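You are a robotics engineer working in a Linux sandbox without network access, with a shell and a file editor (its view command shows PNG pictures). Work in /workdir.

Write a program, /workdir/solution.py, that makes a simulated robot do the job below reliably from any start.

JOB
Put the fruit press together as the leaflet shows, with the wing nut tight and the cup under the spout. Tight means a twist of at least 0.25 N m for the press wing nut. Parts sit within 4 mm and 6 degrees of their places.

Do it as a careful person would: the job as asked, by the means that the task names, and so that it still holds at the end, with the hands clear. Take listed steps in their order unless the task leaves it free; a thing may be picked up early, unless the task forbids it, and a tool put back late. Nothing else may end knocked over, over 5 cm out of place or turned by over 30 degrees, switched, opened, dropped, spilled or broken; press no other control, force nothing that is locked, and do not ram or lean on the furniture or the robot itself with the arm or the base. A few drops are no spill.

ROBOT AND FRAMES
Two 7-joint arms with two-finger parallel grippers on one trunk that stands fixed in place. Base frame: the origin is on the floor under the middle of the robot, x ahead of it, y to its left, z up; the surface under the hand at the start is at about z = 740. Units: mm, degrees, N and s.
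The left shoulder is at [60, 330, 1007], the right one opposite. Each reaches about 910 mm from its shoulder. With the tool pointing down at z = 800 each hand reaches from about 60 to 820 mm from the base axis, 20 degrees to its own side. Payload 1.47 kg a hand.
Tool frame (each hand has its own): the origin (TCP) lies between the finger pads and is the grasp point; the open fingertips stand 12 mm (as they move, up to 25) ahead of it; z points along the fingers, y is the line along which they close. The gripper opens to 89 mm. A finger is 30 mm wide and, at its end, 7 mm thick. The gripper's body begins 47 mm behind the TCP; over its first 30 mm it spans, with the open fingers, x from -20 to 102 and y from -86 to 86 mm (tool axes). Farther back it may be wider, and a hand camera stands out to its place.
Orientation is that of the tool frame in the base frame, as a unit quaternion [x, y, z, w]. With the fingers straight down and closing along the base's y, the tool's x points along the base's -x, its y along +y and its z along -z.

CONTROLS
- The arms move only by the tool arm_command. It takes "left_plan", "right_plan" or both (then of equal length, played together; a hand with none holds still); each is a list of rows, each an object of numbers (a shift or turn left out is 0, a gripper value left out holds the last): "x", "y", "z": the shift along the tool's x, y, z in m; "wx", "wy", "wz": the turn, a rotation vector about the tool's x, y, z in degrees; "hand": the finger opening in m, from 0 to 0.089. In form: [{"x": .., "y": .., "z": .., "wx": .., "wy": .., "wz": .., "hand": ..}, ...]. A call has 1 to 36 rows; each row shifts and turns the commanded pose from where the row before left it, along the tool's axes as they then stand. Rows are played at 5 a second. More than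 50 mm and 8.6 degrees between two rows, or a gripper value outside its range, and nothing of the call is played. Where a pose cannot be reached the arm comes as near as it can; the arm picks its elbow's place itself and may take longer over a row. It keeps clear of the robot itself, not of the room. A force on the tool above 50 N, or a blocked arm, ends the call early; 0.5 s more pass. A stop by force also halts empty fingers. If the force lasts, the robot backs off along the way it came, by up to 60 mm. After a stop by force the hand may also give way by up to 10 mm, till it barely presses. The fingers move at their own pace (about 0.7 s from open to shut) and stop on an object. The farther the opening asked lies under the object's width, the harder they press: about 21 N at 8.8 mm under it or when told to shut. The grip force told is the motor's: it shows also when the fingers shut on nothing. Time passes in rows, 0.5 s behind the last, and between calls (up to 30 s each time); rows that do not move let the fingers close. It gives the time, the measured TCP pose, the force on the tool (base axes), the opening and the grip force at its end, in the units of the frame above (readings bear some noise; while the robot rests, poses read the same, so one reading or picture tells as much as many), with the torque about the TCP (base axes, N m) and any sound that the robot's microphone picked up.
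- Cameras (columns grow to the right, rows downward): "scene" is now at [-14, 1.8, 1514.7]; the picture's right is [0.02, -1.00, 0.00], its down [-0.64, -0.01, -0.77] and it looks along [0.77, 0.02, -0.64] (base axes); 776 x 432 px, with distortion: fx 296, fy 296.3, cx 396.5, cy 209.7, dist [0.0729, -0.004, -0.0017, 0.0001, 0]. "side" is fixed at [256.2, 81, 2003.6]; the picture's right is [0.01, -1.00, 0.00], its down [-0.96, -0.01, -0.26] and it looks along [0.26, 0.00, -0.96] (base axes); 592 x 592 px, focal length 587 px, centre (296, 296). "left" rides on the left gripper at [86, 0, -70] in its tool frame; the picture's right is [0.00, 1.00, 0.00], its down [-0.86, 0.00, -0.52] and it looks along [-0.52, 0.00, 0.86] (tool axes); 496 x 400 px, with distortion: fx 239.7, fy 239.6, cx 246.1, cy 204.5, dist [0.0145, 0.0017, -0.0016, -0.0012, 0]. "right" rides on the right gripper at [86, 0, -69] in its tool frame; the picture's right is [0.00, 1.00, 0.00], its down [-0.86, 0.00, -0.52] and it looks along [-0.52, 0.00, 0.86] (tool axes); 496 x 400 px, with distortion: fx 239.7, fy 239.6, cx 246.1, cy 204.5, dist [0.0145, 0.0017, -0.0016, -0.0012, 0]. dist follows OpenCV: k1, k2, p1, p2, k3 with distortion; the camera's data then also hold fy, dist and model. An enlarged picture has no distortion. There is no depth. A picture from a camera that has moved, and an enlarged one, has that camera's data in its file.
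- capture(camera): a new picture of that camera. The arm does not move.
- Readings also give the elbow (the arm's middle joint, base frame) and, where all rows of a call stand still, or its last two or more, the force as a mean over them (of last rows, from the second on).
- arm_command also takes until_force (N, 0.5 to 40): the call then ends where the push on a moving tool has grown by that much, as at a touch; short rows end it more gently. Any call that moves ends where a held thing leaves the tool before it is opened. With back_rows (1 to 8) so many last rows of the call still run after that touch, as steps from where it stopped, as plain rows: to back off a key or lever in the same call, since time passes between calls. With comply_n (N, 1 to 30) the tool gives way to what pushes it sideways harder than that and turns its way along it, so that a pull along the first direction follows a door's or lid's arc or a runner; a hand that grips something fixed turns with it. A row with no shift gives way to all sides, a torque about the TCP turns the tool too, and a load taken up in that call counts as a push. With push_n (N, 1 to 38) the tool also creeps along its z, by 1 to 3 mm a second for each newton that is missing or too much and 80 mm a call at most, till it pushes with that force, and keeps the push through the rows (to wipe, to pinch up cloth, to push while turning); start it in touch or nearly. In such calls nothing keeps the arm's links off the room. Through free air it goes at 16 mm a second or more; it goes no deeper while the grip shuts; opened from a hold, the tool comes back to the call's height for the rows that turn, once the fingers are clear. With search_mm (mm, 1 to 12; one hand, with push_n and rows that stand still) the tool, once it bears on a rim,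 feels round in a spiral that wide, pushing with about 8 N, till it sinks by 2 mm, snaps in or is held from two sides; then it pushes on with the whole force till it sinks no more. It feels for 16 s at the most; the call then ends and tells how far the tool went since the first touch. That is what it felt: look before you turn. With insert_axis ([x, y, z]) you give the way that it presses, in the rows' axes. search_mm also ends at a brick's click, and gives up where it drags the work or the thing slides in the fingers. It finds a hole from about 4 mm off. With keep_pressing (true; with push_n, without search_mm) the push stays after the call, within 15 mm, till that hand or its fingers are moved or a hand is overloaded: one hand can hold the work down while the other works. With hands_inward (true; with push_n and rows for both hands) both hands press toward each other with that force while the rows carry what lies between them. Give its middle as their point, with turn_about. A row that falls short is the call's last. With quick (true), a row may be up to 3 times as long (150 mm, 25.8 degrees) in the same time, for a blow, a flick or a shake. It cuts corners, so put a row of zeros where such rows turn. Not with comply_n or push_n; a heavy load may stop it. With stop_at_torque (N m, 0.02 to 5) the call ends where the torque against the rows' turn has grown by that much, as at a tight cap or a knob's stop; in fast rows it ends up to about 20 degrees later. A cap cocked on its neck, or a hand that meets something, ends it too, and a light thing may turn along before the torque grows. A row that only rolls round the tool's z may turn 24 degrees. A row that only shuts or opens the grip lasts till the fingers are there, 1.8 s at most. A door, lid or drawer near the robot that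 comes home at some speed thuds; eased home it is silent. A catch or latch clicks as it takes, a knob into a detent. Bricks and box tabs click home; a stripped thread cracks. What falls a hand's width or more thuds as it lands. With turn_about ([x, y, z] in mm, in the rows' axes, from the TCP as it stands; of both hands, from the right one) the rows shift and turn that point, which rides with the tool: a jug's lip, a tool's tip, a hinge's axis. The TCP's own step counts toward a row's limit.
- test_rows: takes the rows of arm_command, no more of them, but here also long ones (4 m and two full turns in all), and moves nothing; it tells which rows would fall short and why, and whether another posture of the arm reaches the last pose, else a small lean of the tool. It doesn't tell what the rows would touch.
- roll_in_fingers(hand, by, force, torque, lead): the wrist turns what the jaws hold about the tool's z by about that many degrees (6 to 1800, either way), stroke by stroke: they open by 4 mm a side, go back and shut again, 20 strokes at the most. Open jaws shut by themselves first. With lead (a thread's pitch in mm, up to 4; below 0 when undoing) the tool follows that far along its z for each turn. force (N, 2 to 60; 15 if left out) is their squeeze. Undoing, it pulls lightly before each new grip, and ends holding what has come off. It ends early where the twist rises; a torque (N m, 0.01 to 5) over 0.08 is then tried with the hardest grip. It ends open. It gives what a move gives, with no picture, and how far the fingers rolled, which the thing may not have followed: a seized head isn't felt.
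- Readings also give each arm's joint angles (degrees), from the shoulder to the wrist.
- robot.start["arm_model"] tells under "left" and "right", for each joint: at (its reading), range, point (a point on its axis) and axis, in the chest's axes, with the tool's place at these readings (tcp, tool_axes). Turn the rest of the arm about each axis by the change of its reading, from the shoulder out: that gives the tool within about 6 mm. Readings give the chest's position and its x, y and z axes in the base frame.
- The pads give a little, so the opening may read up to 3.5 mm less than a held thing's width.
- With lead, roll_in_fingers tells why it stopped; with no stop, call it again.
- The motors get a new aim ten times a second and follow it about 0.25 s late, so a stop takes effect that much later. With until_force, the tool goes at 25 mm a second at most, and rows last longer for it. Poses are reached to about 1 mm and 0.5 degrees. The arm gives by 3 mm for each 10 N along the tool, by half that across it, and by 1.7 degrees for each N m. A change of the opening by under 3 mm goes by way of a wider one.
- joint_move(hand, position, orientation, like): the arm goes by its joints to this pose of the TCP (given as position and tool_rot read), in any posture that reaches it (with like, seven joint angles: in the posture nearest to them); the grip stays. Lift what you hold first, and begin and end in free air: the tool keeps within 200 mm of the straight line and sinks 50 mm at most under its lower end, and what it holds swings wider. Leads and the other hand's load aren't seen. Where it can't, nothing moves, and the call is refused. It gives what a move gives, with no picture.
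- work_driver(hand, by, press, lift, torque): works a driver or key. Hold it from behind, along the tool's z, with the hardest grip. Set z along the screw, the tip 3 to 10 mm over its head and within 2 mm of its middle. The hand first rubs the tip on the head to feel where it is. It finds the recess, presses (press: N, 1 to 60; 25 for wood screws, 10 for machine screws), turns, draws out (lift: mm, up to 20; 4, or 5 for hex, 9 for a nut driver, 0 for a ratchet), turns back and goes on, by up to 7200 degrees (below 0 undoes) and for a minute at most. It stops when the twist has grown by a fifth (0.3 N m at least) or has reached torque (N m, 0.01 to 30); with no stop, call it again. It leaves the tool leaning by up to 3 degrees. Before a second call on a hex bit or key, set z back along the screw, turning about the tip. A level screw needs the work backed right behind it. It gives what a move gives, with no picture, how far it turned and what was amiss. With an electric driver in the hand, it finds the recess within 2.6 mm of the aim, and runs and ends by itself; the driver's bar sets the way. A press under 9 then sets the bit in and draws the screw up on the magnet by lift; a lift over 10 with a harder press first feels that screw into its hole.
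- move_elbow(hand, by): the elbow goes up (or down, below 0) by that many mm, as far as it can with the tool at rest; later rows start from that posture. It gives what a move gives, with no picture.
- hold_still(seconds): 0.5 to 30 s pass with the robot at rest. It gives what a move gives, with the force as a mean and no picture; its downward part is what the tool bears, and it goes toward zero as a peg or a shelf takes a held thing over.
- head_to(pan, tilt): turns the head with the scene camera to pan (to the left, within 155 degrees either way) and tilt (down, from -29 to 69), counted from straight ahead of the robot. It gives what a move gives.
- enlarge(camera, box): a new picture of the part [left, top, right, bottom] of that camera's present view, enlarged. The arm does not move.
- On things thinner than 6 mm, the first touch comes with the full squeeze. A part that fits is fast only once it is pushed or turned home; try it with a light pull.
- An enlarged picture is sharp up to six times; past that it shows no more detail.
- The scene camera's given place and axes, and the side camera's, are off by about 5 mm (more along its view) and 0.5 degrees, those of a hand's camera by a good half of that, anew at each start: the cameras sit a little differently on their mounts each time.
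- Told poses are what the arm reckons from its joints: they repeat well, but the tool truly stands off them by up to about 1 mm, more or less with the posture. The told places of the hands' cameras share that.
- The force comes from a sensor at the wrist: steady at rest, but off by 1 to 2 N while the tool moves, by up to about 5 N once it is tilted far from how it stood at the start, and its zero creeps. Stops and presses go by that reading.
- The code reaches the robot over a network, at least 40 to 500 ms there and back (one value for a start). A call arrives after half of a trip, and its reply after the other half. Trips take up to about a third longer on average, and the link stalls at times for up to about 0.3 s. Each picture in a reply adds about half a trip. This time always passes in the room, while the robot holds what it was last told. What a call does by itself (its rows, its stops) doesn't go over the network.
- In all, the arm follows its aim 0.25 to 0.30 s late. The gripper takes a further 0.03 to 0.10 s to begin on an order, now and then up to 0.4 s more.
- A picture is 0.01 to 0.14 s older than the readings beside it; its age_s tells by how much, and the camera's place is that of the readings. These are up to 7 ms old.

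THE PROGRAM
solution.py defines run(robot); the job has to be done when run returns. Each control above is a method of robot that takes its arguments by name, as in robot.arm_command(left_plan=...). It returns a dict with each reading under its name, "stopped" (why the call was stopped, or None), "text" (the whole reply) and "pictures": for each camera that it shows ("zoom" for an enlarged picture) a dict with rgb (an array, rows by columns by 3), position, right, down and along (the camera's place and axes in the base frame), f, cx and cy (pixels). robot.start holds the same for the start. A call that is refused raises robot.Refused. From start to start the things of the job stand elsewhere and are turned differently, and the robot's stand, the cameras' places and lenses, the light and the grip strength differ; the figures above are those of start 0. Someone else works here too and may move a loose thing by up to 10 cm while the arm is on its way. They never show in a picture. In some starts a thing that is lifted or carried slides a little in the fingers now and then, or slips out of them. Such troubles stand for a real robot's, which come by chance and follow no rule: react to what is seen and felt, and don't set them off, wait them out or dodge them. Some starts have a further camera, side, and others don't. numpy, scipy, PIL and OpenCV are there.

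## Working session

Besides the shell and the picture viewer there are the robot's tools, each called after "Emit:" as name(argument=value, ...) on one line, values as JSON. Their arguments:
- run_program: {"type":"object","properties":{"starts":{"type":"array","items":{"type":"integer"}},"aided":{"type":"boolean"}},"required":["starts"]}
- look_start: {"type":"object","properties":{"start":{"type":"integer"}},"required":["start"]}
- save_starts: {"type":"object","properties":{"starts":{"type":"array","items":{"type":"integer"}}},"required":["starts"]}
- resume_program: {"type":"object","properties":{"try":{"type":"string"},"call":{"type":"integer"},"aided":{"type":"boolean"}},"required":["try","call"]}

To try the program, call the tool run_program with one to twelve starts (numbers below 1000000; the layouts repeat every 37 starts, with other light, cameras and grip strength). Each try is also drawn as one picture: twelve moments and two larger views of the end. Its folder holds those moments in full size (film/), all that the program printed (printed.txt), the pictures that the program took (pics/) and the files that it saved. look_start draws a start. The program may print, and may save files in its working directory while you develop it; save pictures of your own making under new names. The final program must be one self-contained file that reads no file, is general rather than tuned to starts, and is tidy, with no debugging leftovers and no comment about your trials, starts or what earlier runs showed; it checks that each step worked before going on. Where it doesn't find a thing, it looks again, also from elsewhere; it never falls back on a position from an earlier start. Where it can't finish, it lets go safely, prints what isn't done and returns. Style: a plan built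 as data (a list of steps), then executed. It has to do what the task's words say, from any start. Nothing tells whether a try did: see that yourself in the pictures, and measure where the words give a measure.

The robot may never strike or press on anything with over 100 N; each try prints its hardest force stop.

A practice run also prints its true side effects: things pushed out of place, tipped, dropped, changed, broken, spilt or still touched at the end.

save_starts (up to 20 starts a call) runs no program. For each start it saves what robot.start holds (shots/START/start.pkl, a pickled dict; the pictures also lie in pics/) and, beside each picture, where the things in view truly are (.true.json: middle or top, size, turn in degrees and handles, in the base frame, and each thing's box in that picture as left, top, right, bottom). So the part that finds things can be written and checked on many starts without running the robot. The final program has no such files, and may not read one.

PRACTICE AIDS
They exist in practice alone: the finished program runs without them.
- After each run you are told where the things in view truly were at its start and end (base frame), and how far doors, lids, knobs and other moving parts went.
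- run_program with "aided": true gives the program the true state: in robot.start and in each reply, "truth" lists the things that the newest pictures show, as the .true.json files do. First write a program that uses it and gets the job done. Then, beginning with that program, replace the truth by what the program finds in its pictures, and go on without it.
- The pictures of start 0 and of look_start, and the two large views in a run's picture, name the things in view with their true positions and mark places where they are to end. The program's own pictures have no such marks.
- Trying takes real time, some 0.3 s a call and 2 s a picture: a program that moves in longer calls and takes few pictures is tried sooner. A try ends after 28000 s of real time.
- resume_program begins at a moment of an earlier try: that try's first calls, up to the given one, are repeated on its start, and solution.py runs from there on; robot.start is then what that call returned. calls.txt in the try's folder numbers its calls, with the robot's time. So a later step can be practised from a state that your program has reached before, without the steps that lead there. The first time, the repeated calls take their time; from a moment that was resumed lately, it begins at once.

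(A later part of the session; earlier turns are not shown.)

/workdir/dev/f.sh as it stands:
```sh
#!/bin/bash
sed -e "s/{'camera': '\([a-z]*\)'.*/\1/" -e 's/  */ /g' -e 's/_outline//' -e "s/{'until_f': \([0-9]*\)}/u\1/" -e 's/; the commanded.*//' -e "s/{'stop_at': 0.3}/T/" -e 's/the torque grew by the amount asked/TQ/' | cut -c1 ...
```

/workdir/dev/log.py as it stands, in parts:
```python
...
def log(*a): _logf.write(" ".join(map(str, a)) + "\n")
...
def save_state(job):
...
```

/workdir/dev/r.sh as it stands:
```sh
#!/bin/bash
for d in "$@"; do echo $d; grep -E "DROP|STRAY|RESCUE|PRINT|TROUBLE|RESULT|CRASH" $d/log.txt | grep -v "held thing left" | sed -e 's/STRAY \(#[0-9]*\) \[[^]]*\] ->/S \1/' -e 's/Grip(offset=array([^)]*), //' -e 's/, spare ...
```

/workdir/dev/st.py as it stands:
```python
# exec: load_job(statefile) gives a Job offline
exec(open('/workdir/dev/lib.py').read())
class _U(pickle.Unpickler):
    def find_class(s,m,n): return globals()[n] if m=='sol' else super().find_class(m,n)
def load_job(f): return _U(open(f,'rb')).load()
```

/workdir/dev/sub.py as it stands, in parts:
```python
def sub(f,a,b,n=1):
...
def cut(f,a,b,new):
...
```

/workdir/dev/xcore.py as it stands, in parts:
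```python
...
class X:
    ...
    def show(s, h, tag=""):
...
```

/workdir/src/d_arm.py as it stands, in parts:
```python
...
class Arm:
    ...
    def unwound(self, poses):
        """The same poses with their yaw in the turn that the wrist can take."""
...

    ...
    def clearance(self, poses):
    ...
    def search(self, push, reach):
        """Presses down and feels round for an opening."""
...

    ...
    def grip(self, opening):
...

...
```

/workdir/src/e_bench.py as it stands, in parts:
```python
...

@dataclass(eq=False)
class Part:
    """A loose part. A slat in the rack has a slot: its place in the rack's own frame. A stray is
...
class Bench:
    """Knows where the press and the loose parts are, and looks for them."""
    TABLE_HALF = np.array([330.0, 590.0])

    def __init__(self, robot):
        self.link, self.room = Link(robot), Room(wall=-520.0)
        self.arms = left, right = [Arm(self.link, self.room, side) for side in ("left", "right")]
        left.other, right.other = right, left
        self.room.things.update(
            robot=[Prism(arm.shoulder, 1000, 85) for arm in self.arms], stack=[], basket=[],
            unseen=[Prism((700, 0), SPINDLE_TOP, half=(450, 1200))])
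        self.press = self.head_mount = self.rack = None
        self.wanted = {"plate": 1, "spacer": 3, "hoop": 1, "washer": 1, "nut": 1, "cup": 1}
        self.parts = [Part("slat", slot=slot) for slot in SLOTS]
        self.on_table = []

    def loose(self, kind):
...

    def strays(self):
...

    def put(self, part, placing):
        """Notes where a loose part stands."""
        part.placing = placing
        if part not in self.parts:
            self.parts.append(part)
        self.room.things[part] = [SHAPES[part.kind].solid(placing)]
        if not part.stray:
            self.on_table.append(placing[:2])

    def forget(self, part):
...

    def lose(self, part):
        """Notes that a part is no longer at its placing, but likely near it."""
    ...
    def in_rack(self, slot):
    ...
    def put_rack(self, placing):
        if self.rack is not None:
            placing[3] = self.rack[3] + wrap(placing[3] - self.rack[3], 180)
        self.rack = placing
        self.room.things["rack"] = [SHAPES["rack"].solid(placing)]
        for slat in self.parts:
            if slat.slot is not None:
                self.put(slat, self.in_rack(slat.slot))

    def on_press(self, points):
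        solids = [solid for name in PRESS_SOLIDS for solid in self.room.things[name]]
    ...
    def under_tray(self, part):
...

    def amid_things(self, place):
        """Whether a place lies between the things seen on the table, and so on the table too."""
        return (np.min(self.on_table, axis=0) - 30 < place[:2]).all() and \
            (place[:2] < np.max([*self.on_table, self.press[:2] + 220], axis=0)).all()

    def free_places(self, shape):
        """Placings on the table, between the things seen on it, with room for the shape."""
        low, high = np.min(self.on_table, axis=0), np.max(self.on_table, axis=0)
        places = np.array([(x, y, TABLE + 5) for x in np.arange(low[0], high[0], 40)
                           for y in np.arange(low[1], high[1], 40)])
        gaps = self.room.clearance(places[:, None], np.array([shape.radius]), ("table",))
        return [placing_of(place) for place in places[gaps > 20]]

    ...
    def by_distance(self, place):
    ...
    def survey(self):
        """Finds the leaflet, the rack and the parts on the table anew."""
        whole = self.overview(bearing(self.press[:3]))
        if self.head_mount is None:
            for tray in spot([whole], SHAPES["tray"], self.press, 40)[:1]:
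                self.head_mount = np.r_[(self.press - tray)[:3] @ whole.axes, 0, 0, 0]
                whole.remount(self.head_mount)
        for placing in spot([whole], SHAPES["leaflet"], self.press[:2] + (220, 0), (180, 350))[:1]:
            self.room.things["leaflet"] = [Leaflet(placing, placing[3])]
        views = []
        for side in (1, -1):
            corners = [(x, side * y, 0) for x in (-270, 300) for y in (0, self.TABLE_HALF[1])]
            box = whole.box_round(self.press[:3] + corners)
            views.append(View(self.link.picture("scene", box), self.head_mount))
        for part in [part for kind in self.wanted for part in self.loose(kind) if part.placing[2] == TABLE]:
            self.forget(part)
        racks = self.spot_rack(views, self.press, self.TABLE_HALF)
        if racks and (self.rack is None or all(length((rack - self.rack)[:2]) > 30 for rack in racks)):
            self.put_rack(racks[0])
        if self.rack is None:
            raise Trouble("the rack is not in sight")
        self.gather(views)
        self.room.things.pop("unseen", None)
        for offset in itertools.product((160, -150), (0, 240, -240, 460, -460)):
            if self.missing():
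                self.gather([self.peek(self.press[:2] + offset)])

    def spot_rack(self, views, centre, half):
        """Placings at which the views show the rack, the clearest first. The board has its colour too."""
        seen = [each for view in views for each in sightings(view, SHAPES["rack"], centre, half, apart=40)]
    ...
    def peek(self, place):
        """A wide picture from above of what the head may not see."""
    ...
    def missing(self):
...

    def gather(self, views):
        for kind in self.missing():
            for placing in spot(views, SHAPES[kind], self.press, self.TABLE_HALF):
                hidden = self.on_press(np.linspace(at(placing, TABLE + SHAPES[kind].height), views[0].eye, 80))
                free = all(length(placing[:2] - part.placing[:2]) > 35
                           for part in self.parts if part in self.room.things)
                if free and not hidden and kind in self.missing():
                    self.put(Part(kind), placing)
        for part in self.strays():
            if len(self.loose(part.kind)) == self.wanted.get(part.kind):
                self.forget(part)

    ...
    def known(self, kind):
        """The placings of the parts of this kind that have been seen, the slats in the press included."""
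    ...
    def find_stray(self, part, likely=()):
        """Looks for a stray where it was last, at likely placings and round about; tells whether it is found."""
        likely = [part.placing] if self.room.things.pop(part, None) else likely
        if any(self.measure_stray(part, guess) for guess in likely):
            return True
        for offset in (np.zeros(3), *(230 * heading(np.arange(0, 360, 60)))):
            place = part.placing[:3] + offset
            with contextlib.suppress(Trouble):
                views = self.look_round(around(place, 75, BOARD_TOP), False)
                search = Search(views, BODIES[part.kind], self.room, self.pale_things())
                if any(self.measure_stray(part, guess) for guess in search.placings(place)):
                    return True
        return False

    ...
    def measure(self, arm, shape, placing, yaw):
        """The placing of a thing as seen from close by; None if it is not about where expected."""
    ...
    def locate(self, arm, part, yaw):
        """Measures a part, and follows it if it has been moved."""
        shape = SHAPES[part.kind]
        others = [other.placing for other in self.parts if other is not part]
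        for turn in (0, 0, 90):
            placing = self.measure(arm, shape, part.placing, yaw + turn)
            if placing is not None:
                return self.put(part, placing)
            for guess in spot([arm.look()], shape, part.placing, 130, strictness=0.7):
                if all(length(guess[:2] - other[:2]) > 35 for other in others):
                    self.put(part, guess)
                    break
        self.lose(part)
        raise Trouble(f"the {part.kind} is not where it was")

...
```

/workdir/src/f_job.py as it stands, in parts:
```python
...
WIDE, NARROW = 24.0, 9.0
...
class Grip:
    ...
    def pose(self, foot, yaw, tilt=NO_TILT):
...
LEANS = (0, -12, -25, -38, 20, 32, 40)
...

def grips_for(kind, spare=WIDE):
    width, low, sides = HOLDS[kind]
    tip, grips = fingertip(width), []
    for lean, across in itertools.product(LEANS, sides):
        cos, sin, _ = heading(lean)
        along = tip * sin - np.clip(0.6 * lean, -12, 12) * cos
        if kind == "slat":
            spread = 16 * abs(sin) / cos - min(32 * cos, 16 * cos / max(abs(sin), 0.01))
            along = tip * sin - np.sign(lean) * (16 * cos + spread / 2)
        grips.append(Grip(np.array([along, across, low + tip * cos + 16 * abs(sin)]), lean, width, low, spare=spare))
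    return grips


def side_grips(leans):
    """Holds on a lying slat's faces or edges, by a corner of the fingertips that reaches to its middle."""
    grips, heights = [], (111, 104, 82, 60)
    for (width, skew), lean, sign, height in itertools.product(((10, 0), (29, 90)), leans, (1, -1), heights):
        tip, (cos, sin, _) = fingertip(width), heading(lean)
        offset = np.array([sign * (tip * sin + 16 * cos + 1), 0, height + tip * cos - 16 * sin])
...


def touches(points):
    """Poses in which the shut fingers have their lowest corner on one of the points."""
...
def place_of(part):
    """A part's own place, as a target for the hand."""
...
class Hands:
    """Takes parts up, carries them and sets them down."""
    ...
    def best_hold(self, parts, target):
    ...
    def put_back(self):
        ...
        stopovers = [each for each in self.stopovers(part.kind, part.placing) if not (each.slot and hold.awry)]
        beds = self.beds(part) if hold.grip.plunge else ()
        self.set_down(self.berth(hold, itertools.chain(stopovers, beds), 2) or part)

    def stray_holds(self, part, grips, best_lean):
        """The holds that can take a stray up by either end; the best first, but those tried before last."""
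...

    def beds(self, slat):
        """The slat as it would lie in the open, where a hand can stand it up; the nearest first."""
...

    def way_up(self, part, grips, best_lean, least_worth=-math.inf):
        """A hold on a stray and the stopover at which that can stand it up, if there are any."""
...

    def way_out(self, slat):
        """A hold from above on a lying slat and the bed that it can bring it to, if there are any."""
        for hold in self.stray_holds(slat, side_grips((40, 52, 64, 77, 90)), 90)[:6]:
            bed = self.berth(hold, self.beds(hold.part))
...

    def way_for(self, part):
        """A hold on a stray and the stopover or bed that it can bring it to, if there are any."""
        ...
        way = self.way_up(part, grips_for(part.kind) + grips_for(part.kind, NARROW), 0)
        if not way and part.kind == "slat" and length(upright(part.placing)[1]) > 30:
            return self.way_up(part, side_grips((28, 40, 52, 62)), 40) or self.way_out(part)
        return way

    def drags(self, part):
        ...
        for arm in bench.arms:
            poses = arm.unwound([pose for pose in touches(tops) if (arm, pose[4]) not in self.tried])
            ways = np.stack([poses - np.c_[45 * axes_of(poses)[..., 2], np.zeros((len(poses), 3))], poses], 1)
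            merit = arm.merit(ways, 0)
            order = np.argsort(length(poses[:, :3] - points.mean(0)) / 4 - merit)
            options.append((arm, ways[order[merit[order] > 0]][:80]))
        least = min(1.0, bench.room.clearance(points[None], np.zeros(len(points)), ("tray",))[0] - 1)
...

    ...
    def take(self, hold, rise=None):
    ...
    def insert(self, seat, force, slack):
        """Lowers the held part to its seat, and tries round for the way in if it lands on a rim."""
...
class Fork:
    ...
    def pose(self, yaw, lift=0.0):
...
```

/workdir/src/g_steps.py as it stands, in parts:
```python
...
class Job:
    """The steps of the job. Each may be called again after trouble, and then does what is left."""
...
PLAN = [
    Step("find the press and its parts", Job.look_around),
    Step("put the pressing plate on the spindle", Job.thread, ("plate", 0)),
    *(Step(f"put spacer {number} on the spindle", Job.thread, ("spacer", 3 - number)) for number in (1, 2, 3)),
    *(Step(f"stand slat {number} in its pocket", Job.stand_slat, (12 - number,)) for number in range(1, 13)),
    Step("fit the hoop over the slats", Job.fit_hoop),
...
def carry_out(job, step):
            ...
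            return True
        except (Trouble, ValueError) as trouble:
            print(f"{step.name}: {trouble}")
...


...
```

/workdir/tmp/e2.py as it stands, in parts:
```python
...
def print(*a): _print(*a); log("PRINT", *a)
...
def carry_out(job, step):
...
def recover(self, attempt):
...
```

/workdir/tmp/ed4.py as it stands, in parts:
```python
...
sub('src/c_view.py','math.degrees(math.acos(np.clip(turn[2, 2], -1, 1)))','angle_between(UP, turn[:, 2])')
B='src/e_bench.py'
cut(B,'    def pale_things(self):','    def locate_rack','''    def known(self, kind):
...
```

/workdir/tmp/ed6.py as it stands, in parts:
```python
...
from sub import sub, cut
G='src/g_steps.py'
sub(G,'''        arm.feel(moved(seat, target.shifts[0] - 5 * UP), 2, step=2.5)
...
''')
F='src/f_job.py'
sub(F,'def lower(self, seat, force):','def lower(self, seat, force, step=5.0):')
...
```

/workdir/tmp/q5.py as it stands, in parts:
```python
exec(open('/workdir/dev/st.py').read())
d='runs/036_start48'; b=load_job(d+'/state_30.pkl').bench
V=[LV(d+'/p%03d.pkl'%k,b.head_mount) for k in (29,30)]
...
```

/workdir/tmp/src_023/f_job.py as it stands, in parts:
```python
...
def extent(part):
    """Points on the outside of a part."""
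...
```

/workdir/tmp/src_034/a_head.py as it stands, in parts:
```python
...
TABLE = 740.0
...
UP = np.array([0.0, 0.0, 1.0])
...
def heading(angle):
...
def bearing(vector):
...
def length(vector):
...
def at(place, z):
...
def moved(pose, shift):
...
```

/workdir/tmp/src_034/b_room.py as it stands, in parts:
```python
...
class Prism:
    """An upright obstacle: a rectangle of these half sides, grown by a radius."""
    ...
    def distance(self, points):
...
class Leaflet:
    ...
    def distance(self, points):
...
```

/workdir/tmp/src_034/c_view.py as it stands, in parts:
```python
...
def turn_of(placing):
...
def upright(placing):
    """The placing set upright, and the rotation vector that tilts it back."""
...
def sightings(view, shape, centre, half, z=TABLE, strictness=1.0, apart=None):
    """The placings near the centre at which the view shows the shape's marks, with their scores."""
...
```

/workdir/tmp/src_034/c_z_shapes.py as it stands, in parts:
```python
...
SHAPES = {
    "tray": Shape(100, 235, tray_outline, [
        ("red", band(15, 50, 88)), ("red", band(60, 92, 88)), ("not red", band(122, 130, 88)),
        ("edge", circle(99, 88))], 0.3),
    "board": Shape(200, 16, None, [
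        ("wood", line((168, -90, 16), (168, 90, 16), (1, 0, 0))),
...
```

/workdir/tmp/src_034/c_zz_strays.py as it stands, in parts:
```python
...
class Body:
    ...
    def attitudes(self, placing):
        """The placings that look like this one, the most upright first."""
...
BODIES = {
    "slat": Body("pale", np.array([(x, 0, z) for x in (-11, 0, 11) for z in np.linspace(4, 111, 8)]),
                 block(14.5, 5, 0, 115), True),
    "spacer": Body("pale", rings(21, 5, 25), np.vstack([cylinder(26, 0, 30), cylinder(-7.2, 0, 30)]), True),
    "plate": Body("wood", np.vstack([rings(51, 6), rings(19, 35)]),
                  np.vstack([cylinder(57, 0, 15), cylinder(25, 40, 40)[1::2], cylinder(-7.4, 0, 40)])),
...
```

```bash
cd /workdir && sed -n 39,56p runs/036_start48/log.txt | dev/f.sh 120; S=$(grep -m1 STATE runs/036_start48/log.txt | cut -d' ' -f2); sed -i "s/state_30/state_$S/" tmp/q5.py; python3 tmp/q5.py
```

```text
 #26 joint_move {'hand': 'right', 'position': [332.0, -457.0, 1200.0]}
 #27 head_to {'pan': 22.0, 'tilt': 55.0}
 #28 capture scene
 #29 enlarge scene
 #30 enlarge scene
 #31 joint_move {'hand': 'left', 'position': [553.0, 165.0, 1130.0]}
 #32 t69 l n5 p[562.7, 161.0, 1010.4] e[-18.6 -0.1 0.1] F[-0.2, 0.2, 0.1] M[-0.03, -0.04, 0.0] w88.8 
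 #33 capture left
 #34 t73 l n8 p[562.6, 402.3, 1010.3] e[ 8.1 -0.1 -0.1] F[0.0, 0.0, 0.3] M[0.01, -0.01, 0.0] w88.8 
 #35 capture left
 #36 t76 l n4 p[562.8, 402.3, 1130.8] e[ 8. -0.2 -0.1] F[0.3, -0.1, 0.0] M[0.02, 0.05, 0.01] w88.8 
 #37 joint_move {'hand': 'left', 'position': [187.0, 602.0, 1200.0]}
 #38 joint_move {'hand': 'right', 'position': [525.0, -97.0, 1130.0]}
 #39 t83 r n5 p[562.7, -77.8, 1009.9] e[26.5 -0.2 -0.1] F[-0.3, -0.3, 0.0] M[0.04, -0.04, 0.01] w88.8 
 #40 capture right
real 99
STATE 40
== put the pressing plate on the spindle
[(0.31, [308.0, 615.0, 740.0, 30.0]), (0.2, [126.0, 295.0, 740.0, 40.0]), (0.1, [386.0, 303.0, 740.0, 0.0]), (0.08, [618.0, 259.0, 740.0, 90.0])]
[(0.27, [126.0, 295.0, 740.0, 40.0]), (0.1, [146.0, -271.0, 740.0, 90.0]), (0.09, [166.0, -27.0, 740.0, 90.0]), (0.09, [688.0, -93.0, 740.0, 170.0]), (0.08, [166.0, 89.0, 740.0, 90.0])]
[402.75 161.56 740.   270.72   0.     0.  ] [('plate', [363.0, -334.0]), ('spacer', [231.0, 32.0]), ('spacer', [571.0, 134.0]), ('spacer', [455.0, -98.0]), ('hoop', [586.0, -283.0]), ('washer', [228.0, 211.0]), ('cup', [259.0, -98.0]), ('nut', [208.0, -179.0])]
0 [618. 170.] x 443.0 734.0 rel [-175. -481.] [116. 424.]
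1 [460. -90.] x 270.0 620.0 rel [-190. -466.] [160. 185.]
2 [399. 286.] x 223.0 579.0 rel [-176. -481.] [180. 299.]
3 [450. 115.] x 278.0 604.0 rel [-172. -468.] [154. 500.]
4 [ 393. -329.] x 237.0 620.0 rel [-156. -362.] [227. 435.]
5 [504. 185.] x 340.0 674.0 rel [-164. -466.] [170. 425.]
6 [410. 260.] x 242.0 589.0 rel [-168. -481.] [179. 327.]
7 [ 666. -120.] x 452.0 744.0 rel [-214. -505.] [ 78. 437.]
8 [407. 201.] x 276.0 636.0 rel [-130. -456.] [229. 374.]
9 [673.  -1.] x 420.0 773.0 rel [-253. -403.] [100. 254.]
10 [541. 210.] x 442.0 824.0 rel [ -99. -460.] [283. 277.]
11 [404. 162.] x 226.0 589.0 rel [-178. -492.] [185. 451.]
12 [460. 310.] x 256.0 621.0 rel [-204. -498.] [161. 323.]
13 [442. 312.] x 280.0 726.0 rel [-162. -469.] [284. 334.]
14 [413.  74.] x 239.0 563.0 rel [-174. -484.] [150. 478.]
15 [498.  25.] x 273.0 584.0 rel [-225. -476.] [86. 25.]
16 [493. 207.] x 272.0 594.0 rel [-221. -465.] [102. 359.]
17 [516. 329.] x 305.0 584.0 rel [-211. -479.] [ 68. 418.]
18 [672.  34.] x 414.0 774.0 rel [-258. -465.] [102.  83.]
19 [517. 183.] x 327.0 685.0 rel [-190. -396.] [168. 203.]
```

```bash
cd /workdir && python3 - <<'E'
import glob,re
for f in sorted(glob.glob('runs/02[5-9]_*/log.txt')+glob.glob('runs/03*/log.txt')):
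    L=open(f).read().split('\n'); step=''; out=[]
    for i,l in enumerate(L):
        if l.startswith('=='): step=l
        m=re.match(r'DROP (\w+) (\[.*)',l); real=l.startswith('PRINT') and ('held thing left the tool;' in l or 'slipped' in l)
        if (m or real) and 'slat' not in (m.group(1) if m else step.replace('slats','')):
            best=None
            for k in L[i+1:]:
                if k.startswith('==') or k.startswith('DROP'): break
                s=re.search(r'-> \[(.*?)\] share (\S+) tilt (\d+)',k)
                if s and float(s.group(2))>0.6: best=(np:=[round(float(x)) for x in s.group(1).split()[:3]],int(s.group(3))); break
            out.append('%s%s:%s'%('' if m else 'REAL ',m.group(1) if m else step.split()[3 if 'the' in step.split()[2] else 2],best))
    if out: print(f[5:17],'; '.join(out))
E
sed -n 110,202p src/c_zz_strays.py
```

```text
026_start75/ plate:([279, -243, 741], 0)
026_start78/ REAL spacer:([314, -524, 740], 1); spacer:([407, -490, 740], 1); REAL spacer:None
031_start76/ spacer:([551, -35, 739], 2)
031_start79/ plate:([440, 40, 756], 0); spacer:([414, 100, 756], 1); REAL spacer:([409, 104, 755], 1); spacer:([370, -229, 739], 0)
031_start82/ spacer:([408, 200, 856], 0); spacer:([408, 201, 916], 0); washer:([363, 368, 738], 4)
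031_start85/ hoop:([557, -175, 739], 0)
032_start74/ plate:([617, 169, 817], 0); spacer:([619, 169, 856], 1); spacer:([618, 168, 916], 0)
032_start77/ plate:([449, 116, 816], 0); spacer:([449, 115, 856], 1); spacer:([449, 115, 916], 0)
034_start77/ hoop:([455, 120, 931], 0)
035_start77/ hoop:([450, 114, 931], 0); cup:([449, -30, 756], 5)
035_start86/ hoop:([458, 308, 919], 0); cup:([463, 152, 756], 0)
036_start39/ REAL spacer:([512, 352, 765], 90)
036_start45/ REAL washer:([296, 526, 740], 6); REAL cup:([289, -70, 740], 0)
036_start48/ REAL pressing:([372, -332, 740], 0)
036_start78/ REAL spacer:([378, -590, 740], 0)
036_start79/ REAL pressing:([387, -322, 740], 0)
036_start9/l REAL hoop:([730, -352, 741], 1)

    def sample(self, layer, pixels, outside):
        cells = np.clip(pixels.round().astype(int), 0, self.view.size - 1)
        values = layer[cells[..., 1], cells[..., 0]]
        values[np.abs(cells - pixels).max(-1) > 1] = outside
        return values

    def coloured(self, points):
        return self.sample(self.colour, self.view.project(points), 0.4)

    def outlined(self, feet, turns, blur):
        rim = self.body.rim(np.einsum("ni,nij->nj", self.view.eye - feet, turns))
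        which, edge = np.nonzero(rim)
        points, tangents = (np.einsum("nij,nj->ni", turns[which], self.body.edges[edge, k:k + 3]) for k in (0, 3))
        pixels = self.view.project(points + feet[which])
        across, down = (self.view.project(points + feet[which] + tangents) - pixels).T
        double = 2 * np.arctan2(-down, across)
        match = dot(self.sample(self.edges[blur], pixels, 0.0), np.c_[np.cos(double), np.sin(double)])
        return np.bincount(which, np.maximum(match, -0.2), len(feet)) / rim.sum(1)


class Search:
    """Looks in several views for a part that lies in any attitude.

    Random guesses that have the part's colour in all views are improved step by step.
    """
    HOLLOW = ("tray", "rack")

    def __init__(self, views, body, room, known):
        self.body, self.room, self.middle = body, room, body.inside.mean(0)
        self.evidence = [Evidence(view, body, known) for view in views]
        self.random = np.random.default_rng(0)

    def gaps(self, points, ignore=()):
        gaps = self.room.clearance(points.reshape(-1, 1, 3), np.zeros(1), ("unseen", *ignore))
        return gaps.reshape(points.shape[:-1])

    def rate(self, guesses, blur=None):
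        """Rates guesses (middle and quaternion) by colour, free room, support and, with blur, edges."""
        turns = Rotation.from_quat(guesses[:, 3:]).as_matrix()
        feet = guesses[:, :3] - turns @ self.middle
        points = feet[:, None] + self.body.inside @ turns.transpose(0, 2, 1)
        free = self.gaps(points, self.HOLLOW)
        afloat = np.min([free, *(self.room.things[name][0].distance(points) for name in self.HOLLOW)], axis=(0, 2))
        scores = np.mean([each.coloured(points) for each in self.evidence], axis=(0, 2))
        scores *= (free > 0.5).mean(1) ** 2 * ramp(afloat, 30, 8)
        if not self.body.reversible:
            scores *= ramp(turns[:, 2, 2], -3, 0)
        if blur is not None:
            scores *= np.mean([each.outlined(feet, turns, blur) for each in self.evidence], axis=0)
        return scores

    def scatter(self, near, reach=170.0, count=60000):
        seeds = at(near, TABLE) + self.random.uniform((-reach, -reach, 4), (reach, reach, 240), (8 * count, 3))
        seeds = seeds[np.mean([each.coloured(seeds) for each in self.evidence], axis=0) > 0.6]
        seeds = np.vstack([seeds[(self.gaps(seeds, self.HOLLOW) > 0.5) & (self.gaps(seeds) < 30)], at(near, TABLE)])
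        angles = np.c_[self.random.uniform(0, 360, count), 90 * self.random.integers(0, 2, (count, 2))]
        turns = Rotation.from_euler("ZYX", self.random.normal(angles, 8), degrees=True)
        anchors = turns.apply(self.random.choice(self.body.inside, count) - self.middle)
        guesses = np.c_[self.random.choice(seeds, count) - anchors, turns.as_quat()]
        return guesses[np.argsort(-self.rate(guesses))[:count // 4]]

    def improve(self, guesses, blur, shift, rounds):
        scores, tries = self.rate(guesses, blur), 8
        swing = 60 / self.body.inside.std(0)[[2, 2, 0]].clip(20)
        for _ in range(rounds):
            trials = np.repeat(guesses, tries, axis=0)
            nudges = self.random.normal(0, shift * self.random.uniform(0.2, 1.2, (len(trials), 1)), (len(trials), 6))
            turns = Rotation.from_quat(trials[:, 3:]) * Rotation.from_rotvec(swing * nudges[:, 3:], degrees=True)
            trials = np.c_[trials[:, :3] + nudges[:, :3] * (0.7, 0.7, 1.2), turns.as_quat()]
            rated = self.rate(trials, blur)
            best = tries * np.arange(len(guesses)) + rated.reshape(-1, tries).argmax(1)
            guesses = np.where((rated[best] > scores)[:, None], trials[best], guesses)
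            scores = np.maximum(rated[best], scores)
        return guesses

    def distinct(self, guesses, blur, count, cell=15.0, crowd=6):
        """The best guesses, with only a few from each neighbourhood."""
        kept = guesses[:0]
        for guess in guesses[np.argsort(-self.rate(guesses, blur))]:
            if len(kept) < count and (length(kept[:, :3] - guess[:3]) < cell).sum() < crowd:
                kept = np.vstack([kept, guess])
        return kept

    def placings(self, near):
        """The likely placings near this place, the best first."""
        guesses = self.scatter(near)
        for blur, count, shift, rounds in zip(Evidence.BLURS, (500, 150, 40), (4.0, 2.0, 0.8), (14, 25, 40)):
            guesses = self.improve(self.distinct(guesses, blur, count), blur, shift, rounds)
        guesses = self.distinct(guesses, blur, 3, 25, 1)
        turns = Rotation.from_quat(guesses[:, 3:])
        placings = np.c_[guesses[:, :3] - turns.apply(self.middle), turns.as_euler("ZYX", degrees=True)]
        return placings[self.rate(guesses, blur) > 0.25]
```

```bash
cd /workdir && python3 - <<'E'
import sys; sys.path.insert(0,'dev')
from sub import *
f='src/f_job.py'
sub(f,'def grips_for(kind, spare=WIDE):','def grips_for(kind, spare=WIDE, leans=LEANS):')
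sub(f,'    for lean, across in itertools.product(LEANS, sides):','    for lean, across in itertools.product(leans, sides):')
sub(f,'np.clip(0.6 * lean, -12, 12) * cos\n','np.clip(0.6 * lean, -12, 12) * max(cos, abs(sin))\n')
sub(f,'''def side_grips(leans):
    """Holds on a lying slat's faces or edges, by a corner of the fingertips that reaches to its middle."""
''','''def side_grips(kind, leans):
    """Holds on a lying part. A slat is taken by its faces or edges, with a corner of the fingertips."""
    if kind != "slat":
        return grips_for(kind, 16, [*leans, *np.negative(leans)])
''')
sub(f,'''@dataclass
class Hold:''','''def lies(part):
    """Whether the part lies on its side, and is of a kind that can be laid down so."""
    return part.kind in ("slat", "spacer", "washer", "cup") and length(upright(part.placing)[1]) > 30


@dataclass
class Hold:''')
sub(f,'beds = self.beds(part) if hold.grip.plunge else ()','beds = self.beds(part) if lies(part) else ()')
cut(f,'    def beds(self, slat):','    def way_up(','''    def beds(self, part):
        """The part as it would lie in the open, where a hand can stand it up; the nearest first."""
        shape = SHAPES[part.kind]
        places = [place for place in self.bench.free_places(replace(shape, radius=75))
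                  if all(length((place - other)[:2]) > 70 for other in self.blocked)]
        on_edge = part.kind == "slat" and abs(turn_of(part.placing)[2, 0]) > 0.7
        rise, *angles = (shape.half[0], 89.99, 0) if on_edge else (shape.half[1] or shape.radius, 0, 90)
        for place in sorted(places, key=lambda place: length((place - part.placing)[:2]))[:20]:
            for yaw in range(0, 180 if BODIES[part.kind].reversible else 360, 30):
                middle = np.r_[place[:2], TABLE + rise, yaw, angles]
                bed = Part(part.kind, moved(middle, -shape.height / 2 * turn_of(middle) @ UP), stray=True)
                if self.way_up(bed, side_grips(part.kind, (40, 52)), 40, least_worth=-4):
                    yield from (replace(bed, placing=end) for end in BODIES[part.kind].attitudes(bed.placing))

''')
sub(f,'''    def way_out(self, slat):
        """A hold from above on a lying slat and the bed that it can bring it to, if there are any."""
        for hold in self.stray_holds(slat, side_grips((40, 52, 64, 77, 90)), 90)[:6]:''','''    def way_out(self, part):
        """A hold from above on a lying part and the bed that it can bring it to, if there are any."""
        for hold in self.stray_holds(part, side_grips(part.kind, (40, 52, 64, 77, 90)), 90)[:6]:''')
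sub(f,'''        if not way and part.kind == "slat" and length(upright(part.placing)[1]) > 30:
            return self.way_up(part, side_grips((28, 40, 52, 62)), 40) or self.way_out(part)''','''        if not way and lies(part):
            return self.way_up(part, side_grips(part.kind, (28, 40, 52, 62)), 40) or self.way_out(part)''')
sub(f,'''            poses = arm.unwound([pose for pose in touches(tops) if (arm, pose[4]) not in self.tried])
''','''            poses = arm.unwound(touches(tops))
''')
sub(f,'''            order = np.argsort(length(poses[:, :3] - points.mean(0)) / 4 - merit)
''','''            wear = [100 * self.tried.count((arm, pose[4])) for pose in poses]
            order = np.argsort(length(poses[:, :3] - points.mean(0)) / 4 - merit + wear)
''')
sub('src/g_steps.py','except (Trouble, ValueError) as trouble:','except Exception as trouble:  # after any failure the hands still have to let go safely')

f='src/e_bench.py'
sub(f,'''            robot=[Prism(arm.shoulder, 1000, 85) for arm in self.arms], stack=[], basket=[],
''','''            robot=[Prism((-20, 0), 1700, 60), *(Prism(arm.shoulder, 1000, 85) for arm in self.arms)],
            stack=[], basket=[],
''')
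sub(f,'''    TABLE_HALF = np.array([330.0, 590.0])
''','''    TABLE_HALF = np.array([330.0, 590.0])
    ROBOT_FRONT = 185.0
''')
sub(f,'''        self.on_table = []
''','''        self.on_table, self.bare = [], []
''')
sub(f,'''        if not part.stray:
            self.on_table.append(placing[:2])
''','')
sub(f,'''            if slat.slot is not None:
                self.put(slat, self.in_rack(slat.slot))
''','''            if slat.slot is not None:
                self.put(slat, self.in_rack(slat.slot))
                self.on_table.append(slat.placing[:2])
''')
cut(f,'    def amid_things(','    def free_places(','''    def on_to_table(self, place):
        """The nearest place that lies between the things seen on the table, and so on the table too."""
        low, high = np.min(self.on_table, axis=0) - 30, np.max([*self.on_table, self.press[:2] + 220], axis=0)
        return np.clip(place[:2], low, high)

''')
sub('src/f_job.py','''            if bench.room.clearance(track, np.zeros(len(points)), ("tray",)).min() > least \\
                    and bench.amid_things(track[-1].mean(0)):''','''            end = track[-1].mean(0)[:2]
            if bench.room.clearance(track, np.zeros(len(points)), ("tray",)).min() > least \\
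                    and (bench.on_to_table(end) == end).all():''')
sub(f,'''        self.gather(views)
        self.room.things.pop("unseen", None)
        for offset in itertools.product((160, -150), (0, 240, -240, 460, -460)):
            if self.missing():
                self.gather([self.peek(self.press[:2] + offset)])
''','''        self.room.things.pop("unseen", None)
        self.gather(views, self.press, self.TABLE_HALF)
        for place in self.press[:2] + list(itertools.product((-150, 160), (240, 460, 0, -240, -460))):
            if self.missing():
                with contextlib.suppress(Trouble):
                    self.gather([self.peek(place)], place, (180, 170))
''')
cut(f,'    def gather(self, views):','        for part in self.strays():\n            if len(','''    def may_stand(self, kind, placing, eye):
        """Whether a part may stand here, be seen from this eye, and not be one that is known."""
        taken = [part.placing for part in self.parts if part in self.room.things]
        taken += [place for other, place in self.bare if other == kind]
        return (placing[0] > self.ROBOT_FRONT and all(length((placing - other)[:2]) > 35 for other in taken)
                and self.room.things["rack"][0].distance(placing[:3]) > 0
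                and not self.on_press(np.linspace(at(placing, TABLE + SHAPES[kind].height), eye, 80)))

    def confirm(self, kind, placing):
        """The placing of a part as seen from close by; None if there is no such part."""
        arm = self.by_distance(placing)[0]
        with contextlib.suppress(Trouble):
            return self.measure(arm, SHAPES[kind], placing, bearing(placing[:3] - arm.shoulder))
        return None

    def gather(self, views, centre, half):
        """Notes the missing parts that the views show. The first few faint ones are checked from close by."""
        seen = [(score / SHAPES[kind].least_score, kind, placing) for kind in self.missing() for view in views
                for score, placing in sightings(view, SHAPES[kind], centre, half, strictness=0.6)]
        checks = 4
        for clearness, kind, placing in sorted(seen, key=lambda each: -each[0]):
            if checks and kind in self.missing() and self.may_stand(kind, placing, views[0].eye):
                checks -= clearness < 1.2
                found = placing if clearness >= 1.2 else self.confirm(kind, placing)
                if found is not None:
                    self.put(Part(kind), found)
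                    self.on_table.append(found[:2])
''')
sub(f,'''            place = part.placing[:3] + offset
''','''            place = self.on_to_table(part.placing[:3] + offset)
''')
sub(f,'''        others = [other.placing for other in self.parts if other is not part]
        for turn in (0, 0, 90):
''','''        others, expected = [other.placing for other in self.parts if other is not part], part.placing
        for turn in (0, 0, 90):
''')
sub(f,'''                if all(length(guess[:2] - other[:2]) > 35 for other in others):
                    self.put(part, guess)
                    break
        self.lose(part)
''','''                if guess[0] > self.ROBOT_FRONT and all(length((guess - other)[:2]) > 35 for other in others):
                    self.put(part, guess)
                    break
        part.placing = expected
        self.bare = [*self.bare[-1:], (part.kind, expected)]
        self.lose(part)
''')
E
cat > tmp/q6.py <<'E'
exec(open('/workdir/dev/st.py').read())
import glob,time
f=max(glob.glob('runs/036_start39/state_*'),key=lambda s:int(s.split('_')[-1][:-4])); job=load_job(f); b=job.bench; h=job.hands; h.failed=[]
b.forget(b.loose('spacer')[0]); print(b.press, b.room.things['leaflet'], b.rack)
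for kind in ('spacer','cup'):
  for p in ([512,351,765,105,-12,89.7],[540,361,764,-72,2,89.9],[539,310,764,-75,19,89],[510,302,764,-74,41,-91],[537,321,764,99,62,-89],[515,247,764,98,-12,90],[544,251,764,98,-13,-89.7]):
    part=Part(kind,np.array(p,float),stray=True); t=time.time(); w=h.way_for(part)
    print(kind,p[:2],b.under_tray(part),w and (w[0].arm.side,w[0].grip.lean,round(w[0].worth),w[1].placing.round(),w[1].stray),'%.1fs'%(time.time()-t))
E
python3 tmp/q6.py
```

```text
[399.19 286.28 740.   269.63   0.     0.  ] [Leaflet(place=array([649.55, 256.6 , 740.  ,   3.  ,   0.  ,   0.  ]), yaw=np.float64(3.0), half_width=230.0, top=1005.0)] [436.14 543.1  740.    90.     0.     0.  ]
spacer [512, 351] False ('left', np.int64(-90), 3, array([244., 500., 766.,   0.,   0.,  90.]), True) 2.4s
spacer [540, 361] False ('left', np.int64(-90), 3, array([244., 500., 766.,   0.,   0.,  90.]), True) 2.3s
spacer [539, 310] False ('left', np.int64(-62), -12, array([564., 325., 740.,   0.,   0.,   0.]), False) 1.0s
spacer [510, 302] False ('left', np.int64(-62), -14, array([564., 285., 740.,   0.,   0.,   0.]), False) 1.0s
spacer [537, 321] False ('left', np.int64(-62), -13, array([564., 325., 740.,   0.,   0.,   0.]), False) 1.0s
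spacer [515, 247] False ('left', np.int64(-90), 2, array([324.,  20., 766.,   0.,   0.,  90.]), True) 2.2s
spacer [544, 251] False ('left', np.int64(-90), 2, array([324.,  20., 766.,   0.,   0.,  90.]), True) 2.2s
cup [512, 351] False ('left', np.int64(-90), 3, array([231., 463., 767., 150.,   0.,  90.]), True) 1.6s
cup [540, 361] False None 0.8s
cup [539, 310] True None 0.0s
cup [510, 302] False ('left', np.int64(-90), 3, array([231., 463., 767., 150.,   0.,  90.]), True) 1.5s
cup [537, 321] True None 0.0s
cup [515, 247] False ('left', np.int64(-90), 2, array([324.,  31., 767.,   0.,   0.,  90.]), True) 0.8s
cup [544, 251] True None 0.0s
```

```bash
cd /workdir && python3 - <<'E'
import sys; sys.path.insert(0,'dev')
from sub import *
f='src/e_bench.py'
sub(f,'''        self.bare = [*self.bare[-1:], (part.kind, expected)]
''','''        self.bare.append((part.kind, expected))
''')
sub(f,'self.gather(views, self.press, self.TABLE_HALF)','self.gather(views, self.press, self.TABLE_HALF, trusted=1.2)')
sub(f,'''    def gather(self, views, centre, half):
        """Notes the missing parts that the views show. The first few faint ones are checked from close by."""''','''    def gather(self, views, centre, half, trusted=math.inf):
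        """Notes the missing parts that the views show; all but the trusted ones after a look from close by."""''')
sub(f,'''                checks -= clearness < 1.2
                found = placing if clearness >= 1.2 else self.confirm(kind, placing)
''','''                checks -= clearness < trusted
                found = self.confirm(kind, placing) if clearness < trusted else placing
''')
sub('src/f_job.py','''            for yaw in range(0, 180 if BODIES[part.kind].reversible else 360, 30):
''','''            for yaw in range(90, 270 if BODIES[part.kind].reversible else 450, 30):
''')
E
cat > dev/res4.py <<'E'
# practice: round parts laid on their side near the press, then the first steps
JOB = [None]
def lay(job, kind):
    b, h = job.bench, job.hands
    for _ in range(300):
        a = RNG.uniform(0, 360); shape = SHAPES[kind]
        mid = np.r_[(b.press[:3] + RNG.uniform(135, 170) * heading(a))[:2], TABLE + shape.radius, RNG.uniform(0, 360), 0, 90]
        if b.room.things["board"][0].distance(at(mid, TABLE)) < -20: mid[2] += 16
        bed = Part(kind, moved(mid, -shape.height / 2 * turn_of(mid) @ UP), stray=True)
        if b.room.clearance(shape.extent(bed.placing)[None] + 3 * UP, np.zeros(len(shape.extent(bed.placing))))[0] < 1.5: continue
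        hold = h.best_hold(b.loose(kind), place_of(bed))
        if hold: break
    h.take(hold); h.set_down(bed); b.lose(bed); log("DROP", kind, bed.placing.round())
RNG = np.random.default_rng()
_aside = Hands.draw_aside
def draw_aside(self, slat, arm, way):
    log("   RESCUE drag", arm.side, way[1].round(), (way[-1] - way[1])[:2].round()); _aside(self, slat, arm, way)
Hands.draw_aside = draw_aside
_way_up = Hands.way_up
def way_up(self, part, grips, best_lean, least_worth=-math.inf):
    return None if FORCE[0] and least_worth == -math.inf else _way_up(self, part, grips, best_lean, least_worth)
Hands.way_up = way_up; FORCE = [False]
_set_down = Hands.set_down
def set_down(self, s):
    _set_down(self, s); FORCE[0] = False
Hands.set_down = set_down
def run(robot):
    job = JOB[0] = Job(robot); log("RESULT survey", carry_out(job, PLAN[0]), [(p.kind, p.placing[:2].round().tolist()) for p in job.bench.parts if p.kind in ("nut", "washer", "cup")])
    for kind, force in (("spacer", True), ("cup", False), ("cup", True)):
        log("== round", kind)
        try: lay(job, kind); FORCE[0] = force
        except Exception as t: log("TROUBLE", t)
        for k in range(2):
            try: job.recover(1)
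            except Trouble as t: log("TROUBLE", t); continue
            except Exception as e: log("CRASH", _tb.format_exc()); return
            break
        log("RESULT strays", len(job.bench.strays()), "loose", len(job.bench.loose(kind))); save_state(job)
E
cat dev/e.py dev/res4.py > tmp/e2.py && dev/mk.sh tmp/e2.py
```

```text
(no output)
```

Emit:
run_program(starts=[48,76], aided=true)

```text
start 48: the program ran to its end; ended at 410 s after 157 calls; force stops 0; side effects: none; picture: runs/037_start48/film.png
truly, at the start (base frame, mm): fruit press base middle [404.0, 124.0, 857.0], turned -89.0 degrees; press slat middle [330.0, 522.0, 803.0], turned -91.0 degrees; press slat middle [329.0, 462.0, 803.0], turned -91.0 degrees; press slat middle [328.0, 402.0, 803.0], turned -91.0 degrees; press slat middle [327.0, 342.0, 803.0], turned -91.0 degrees; press slat middle [396.0, 521.0, 803.0], turned -91.0 degrees; press slat middle [395.0, 461.0, 803.0], turned -91.0 degrees; press slat middle [394.0, 401.0, 803.0], turned -91.0 degrees; press slat middle [393.0, 341.0, 803.0], turned -91.0 degrees; press slat middle [462.0, 520.0, 803.0], turned -91.0 degrees; press slat middle [461.0, 460.0, 803.0], turned -91.0 degrees; press slat middle [460.0, 400.0, 803.0], turned -91.0 degrees; press slat middle [459.0, 340.0, 803.0], turned -91.0 degrees; pressing plate middle [369.0, -336.0, 760.0], turned -157.0 degrees; spacer block middle [233.0, 28.0, 755.0], turned 160.0 degrees; spacer block middle [461.0, -98.0, 755.0], turned 32.0 degrees
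truly, at the end (base frame, mm): fruit press base middle [404.0, 124.0, 857.0], turned -89.0 degrees; press slat middle [330.0, 522.0, 803.0], turned -91.0 degrees; press slat middle [329.0, 462.0, 803.0], turned -91.0 degrees; press slat middle [328.0, 402.0, 803.0], turned -91.0 degrees; press slat middle [327.0, 342.0, 803.0], turned -91.0 degrees; press slat middle [396.0, 521.0, 803.0], turned -91.0 degrees; press slat middle [395.0, 461.0, 803.0], turned -91.0 degrees; press slat middle [394.0, 401.0, 803.0], turned -91.0 degrees; press slat middle [393.0, 341.0, 803.0], turned -91.0 degrees; press slat middle [462.0, 520.0, 803.0], turned -91.0 degrees; press slat middle [461.0, 460.0, 803.0], turned -91.0 degrees; press slat middle [460.0, 400.0, 803.0], turned -91.0 degrees; press slat middle [459.0, 340.0, 803.0], turned -91.0 degrees; pressing plate middle [369.0, -336.0, 760.0], turned -157.0 degrees; spacer block middle [391.0, -180.0, 755.0], turned -112.0 degrees; spacer block middle [461.0, -98.0, 755.0], turned 32.0 degrees

start 76: the program ran to its end; ended at 896 s after 300 calls; force stops 0; side effects: none; picture: runs/037_start76/film.png
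truly, at the start (base frame, mm): fruit press base middle [399.0, 249.0, 857.0], turned -90.0 degrees; press slat middle [369.0, 625.0, 803.0], turned -90.0 degrees; press slat middle [369.0, 565.0, 803.0], turned -90.0 degrees; press slat middle [369.0, 505.0, 803.0], turned -90.0 degrees; press slat middle [369.0, 445.0, 803.0], turned -90.0 degrees; press slat middle [435.0, 625.0, 803.0], turned -90.0 degrees; press slat middle [435.0, 565.0, 803.0], turned -90.0 degrees; press slat middle [435.0, 505.0, 803.0], turned -90.0 degrees; press slat middle [435.0, 445.0, 803.0], turned -90.0 degrees; press slat middle [501.0, 625.0, 803.0], turned -90.0 degrees; press slat middle [501.0, 565.0, 803.0], turned -90.0 degrees; press slat middle [501.0, 505.0, 803.0], turned -90.0 degrees; press slat middle [501.0, 445.0, 803.0], turned -90.0 degrees; pressing plate middle [347.0, -143.0, 760.0], turned 0.0 degrees; spacer block middle [310.0, 23.0, 755.0], turned -139.0 degrees; spacer block middle [582.0, 167.0, 755.0], turned -143.0 degrees
truly, at the end (base frame, mm): fruit press base middle [399.0, 249.0, 857.0], turned -90.0 degrees; press slat middle [369.0, 625.0, 803.0], turned -90.0 degrees; press slat middle [369.0, 565.0, 803.0], turned -90.0 degrees; press slat middle [369.0, 505.0, 803.0], turned -90.0 degrees; press slat middle [369.0, 445.0, 803.0], turned -90.0 degrees; press slat middle [435.0, 625.0, 803.0], turned -90.0 degrees; press slat middle [435.0, 565.0, 803.0], turned -90.0 degrees; press slat middle [435.0, 505.0, 803.0], turned -90.0 degrees; press slat middle [435.0, 445.0, 803.0], turned -90.0 degrees; press slat middle [501.0, 625.0, 803.0], turned -90.0 degrees; press slat middle [501.0, 565.0, 803.0], turned -90.0 degrees; press slat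 middle [501.0, 505.0, 803.0], turned -90.0 degrees; press slat middle [501.0, 445.0, 803.0], turned -90.0 degrees; pressing plate middle [347.0, -143.0, 760.0], turned 0.0 degrees; spacer block middle [509.0, 42.0, 755.0], turned -165.0 degrees; spacer block middle [582.0, 167.0, 755.0], turned -143.0 degrees
```

```bash
cd /workdir; dev/r.sh runs/037_start48 runs/037_start76; sed -n '/#29 /,/STATE/p' runs/037_start76/log.txt | grep -E "fit|capture|enlarge" | dev/f.sh 100 | head -24
```

```text
runs/037_start48
RESULT survey True [('washer', [230.0, 207.0]), ('cup', [257.0, -97.0]), ('nut', [302.0, 612.0])]
DROP spacer [273 93 766 329 0 90.]
 S #67 [270 94 764 -31 64 89.9] 0.86 tilt 90 | truth spacer block [-0 0 -1 ] 90
 RESCUE right lean=90, width=52, low=4, skew=0 worth 3
 S #85 [ 337 -175 766 90 -0 90.4] 0.89 tilt 90 | truth spacer block [1 1 0.4] 90
 RESCUE right lean=np.int64(-52), width=52, low=4, skew=0 worth 3
RESULT strays 0 loose 3
DROP cup [252 116 767 356 0 90.]
 S #124 [251 114 766 -3 72 90.2] 0.71 tilt 90 | truth fruit press base [-154 -35 -90.9] 0
 RESCUE left lean=40, width=54, low=27, skew=0 worth -12
TROUBLE the fingers missed the cup
 S #146 [245 165 766 7 -77 91.9] 0.67 tilt 90 | truth fruit press base [-154 16 -90.4] 0
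 RESCUE left lean=np.int64(-62), width=54, low=27, skew=0 worth -6
TROUBLE the left hand did not arrive: stopped in row 31 (left hand): the arm was blocked
RESULT strays 0 loose 0
TROUBLE list index out of range
RESULT strays 0 loose 1
runs/037_start76
RESULT survey True [('cup', [452.0, -15.0]), ('washer', [228.0, 283.0]), ('nut', [267.0, 580.0])]
DROP spacer [528 230 766 140 0 90.]
 S #60 [545 254 764 -39 2 89.9] 0.92 tilt 90 | truth spacer block [ 0 0 -0.9] 90
 RESCUE drag left [558 231 810 -80 50 0.] [ 48 -15.]
 S #76 [543 275 765 -53 30 89.7] 0.86 tilt 90 | truth spacer block [ 0 -0 0.2] 90
 RESCUE drag left [533 246 814 100 -38 0.] [49 -8.]
 S #92 [520 259 763 126 76 90.6] 0.88 tilt 90 | truth spacer block [ 1 -0 -1.1] 90
 RESCUE drag left [537 278 818 -60 38 0.] [49 -7.]
 S #108 [529 245 765 126 42 90.1] 0.91 tilt 90 | truth spacer block [ 0 -0 -0.8] 90
RESULT strays 1 loose 2
DROP cup [268 355 767 196 0 90.]
 S #126 [553 263 765 127 43 -90.1] 0.84 tilt 90 | truth spacer block [ 0 -0 -0.7] 90
 S #144 [ 256 405 766 -161 66 -88 ] 0.67 tilt 89 | [-104 -64 -36.6] 0
 RESCUE left lean=np.int64(-62), width=52, low=4, skew=0 worth -3
 RESCUE drag left [267 368 822 80 50 0.] [-6 50.]
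 S #176 [258 406 765 11 82 85.7] 0.68 tilt 89 | [-103 -63 -37.3] 0
 RESCUE drag left [259 410 821 80 50 0.] [-6 50.]
 S #198 [ 257 412 765 -162 71 -87.2] 0.69 tilt 89 | [-104 -58 -37 ] 0
 RESCUE drag left [278 377 821 80 50 0.] [-40 30.]
 S #220 [237 445 765 8 15 89.3] 0.63 tilt 89 | [-127 -24 -37.3] 0
RESULT strays 1 loose 0
TROUBLE list index out of range
 S #229 [238 445 765 7 17 90.2] 0.68 tilt 90 | [-127 -25 -37.3] 0
 RESCUE drag left [266 405 806 80 38 0.] [-2 50.]
 S #251 [227 447 764 13 1 89.2] 0.68 tilt 89 | [-135 -23 -37.7] 0
 RESCUE right lean=64, width=54, low=27, skew=0 worth -21
 S #272 [200 -2 768 90 -3 89.9] 0.12 tilt 90 | truth pressing plate [-120 141 8.9] 0
 S #289 [202 -57 765 91 -13 89.3] 0.67 tilt 89 | truth pressing plate [-118 86 6.1] 0
 RESCUE left lean=40, width=54, low=27, skew=0 worth -6
RESULT strays 0 loose 1
 #29 enlarge scene
 #32 enlarge left
 #35 capture left
 #37 enlarge left
 fit nut [266.9 580. 740. 168.3 0. 0. ] moved [-1.2 -1.1 0. -1.7] share 0.66
 #39 enlarge left
 fit spacer [310.5 22.7 740. 0. 0. 0. ] moved [ 0.4 -0.3 0. 0. ] share 0.75
 #41 capture left
 fit spacer [309.7 22.8 740. 0. 0. 0. ] moved [-0.8 0.1 0. 0. ] share 0.74
 #50 capture left
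 #52 capture left
 #54 capture left
 #56 enlarge left
 #58 enlarge left
 #60 enlarge left
 #66 capture left
 #68 capture left
 #70 capture left
 #72 enlarge left
 #74 enlarge left
 #76 enlarge left
 #82 capture left
 #84 capture left
 #86 capture left
```

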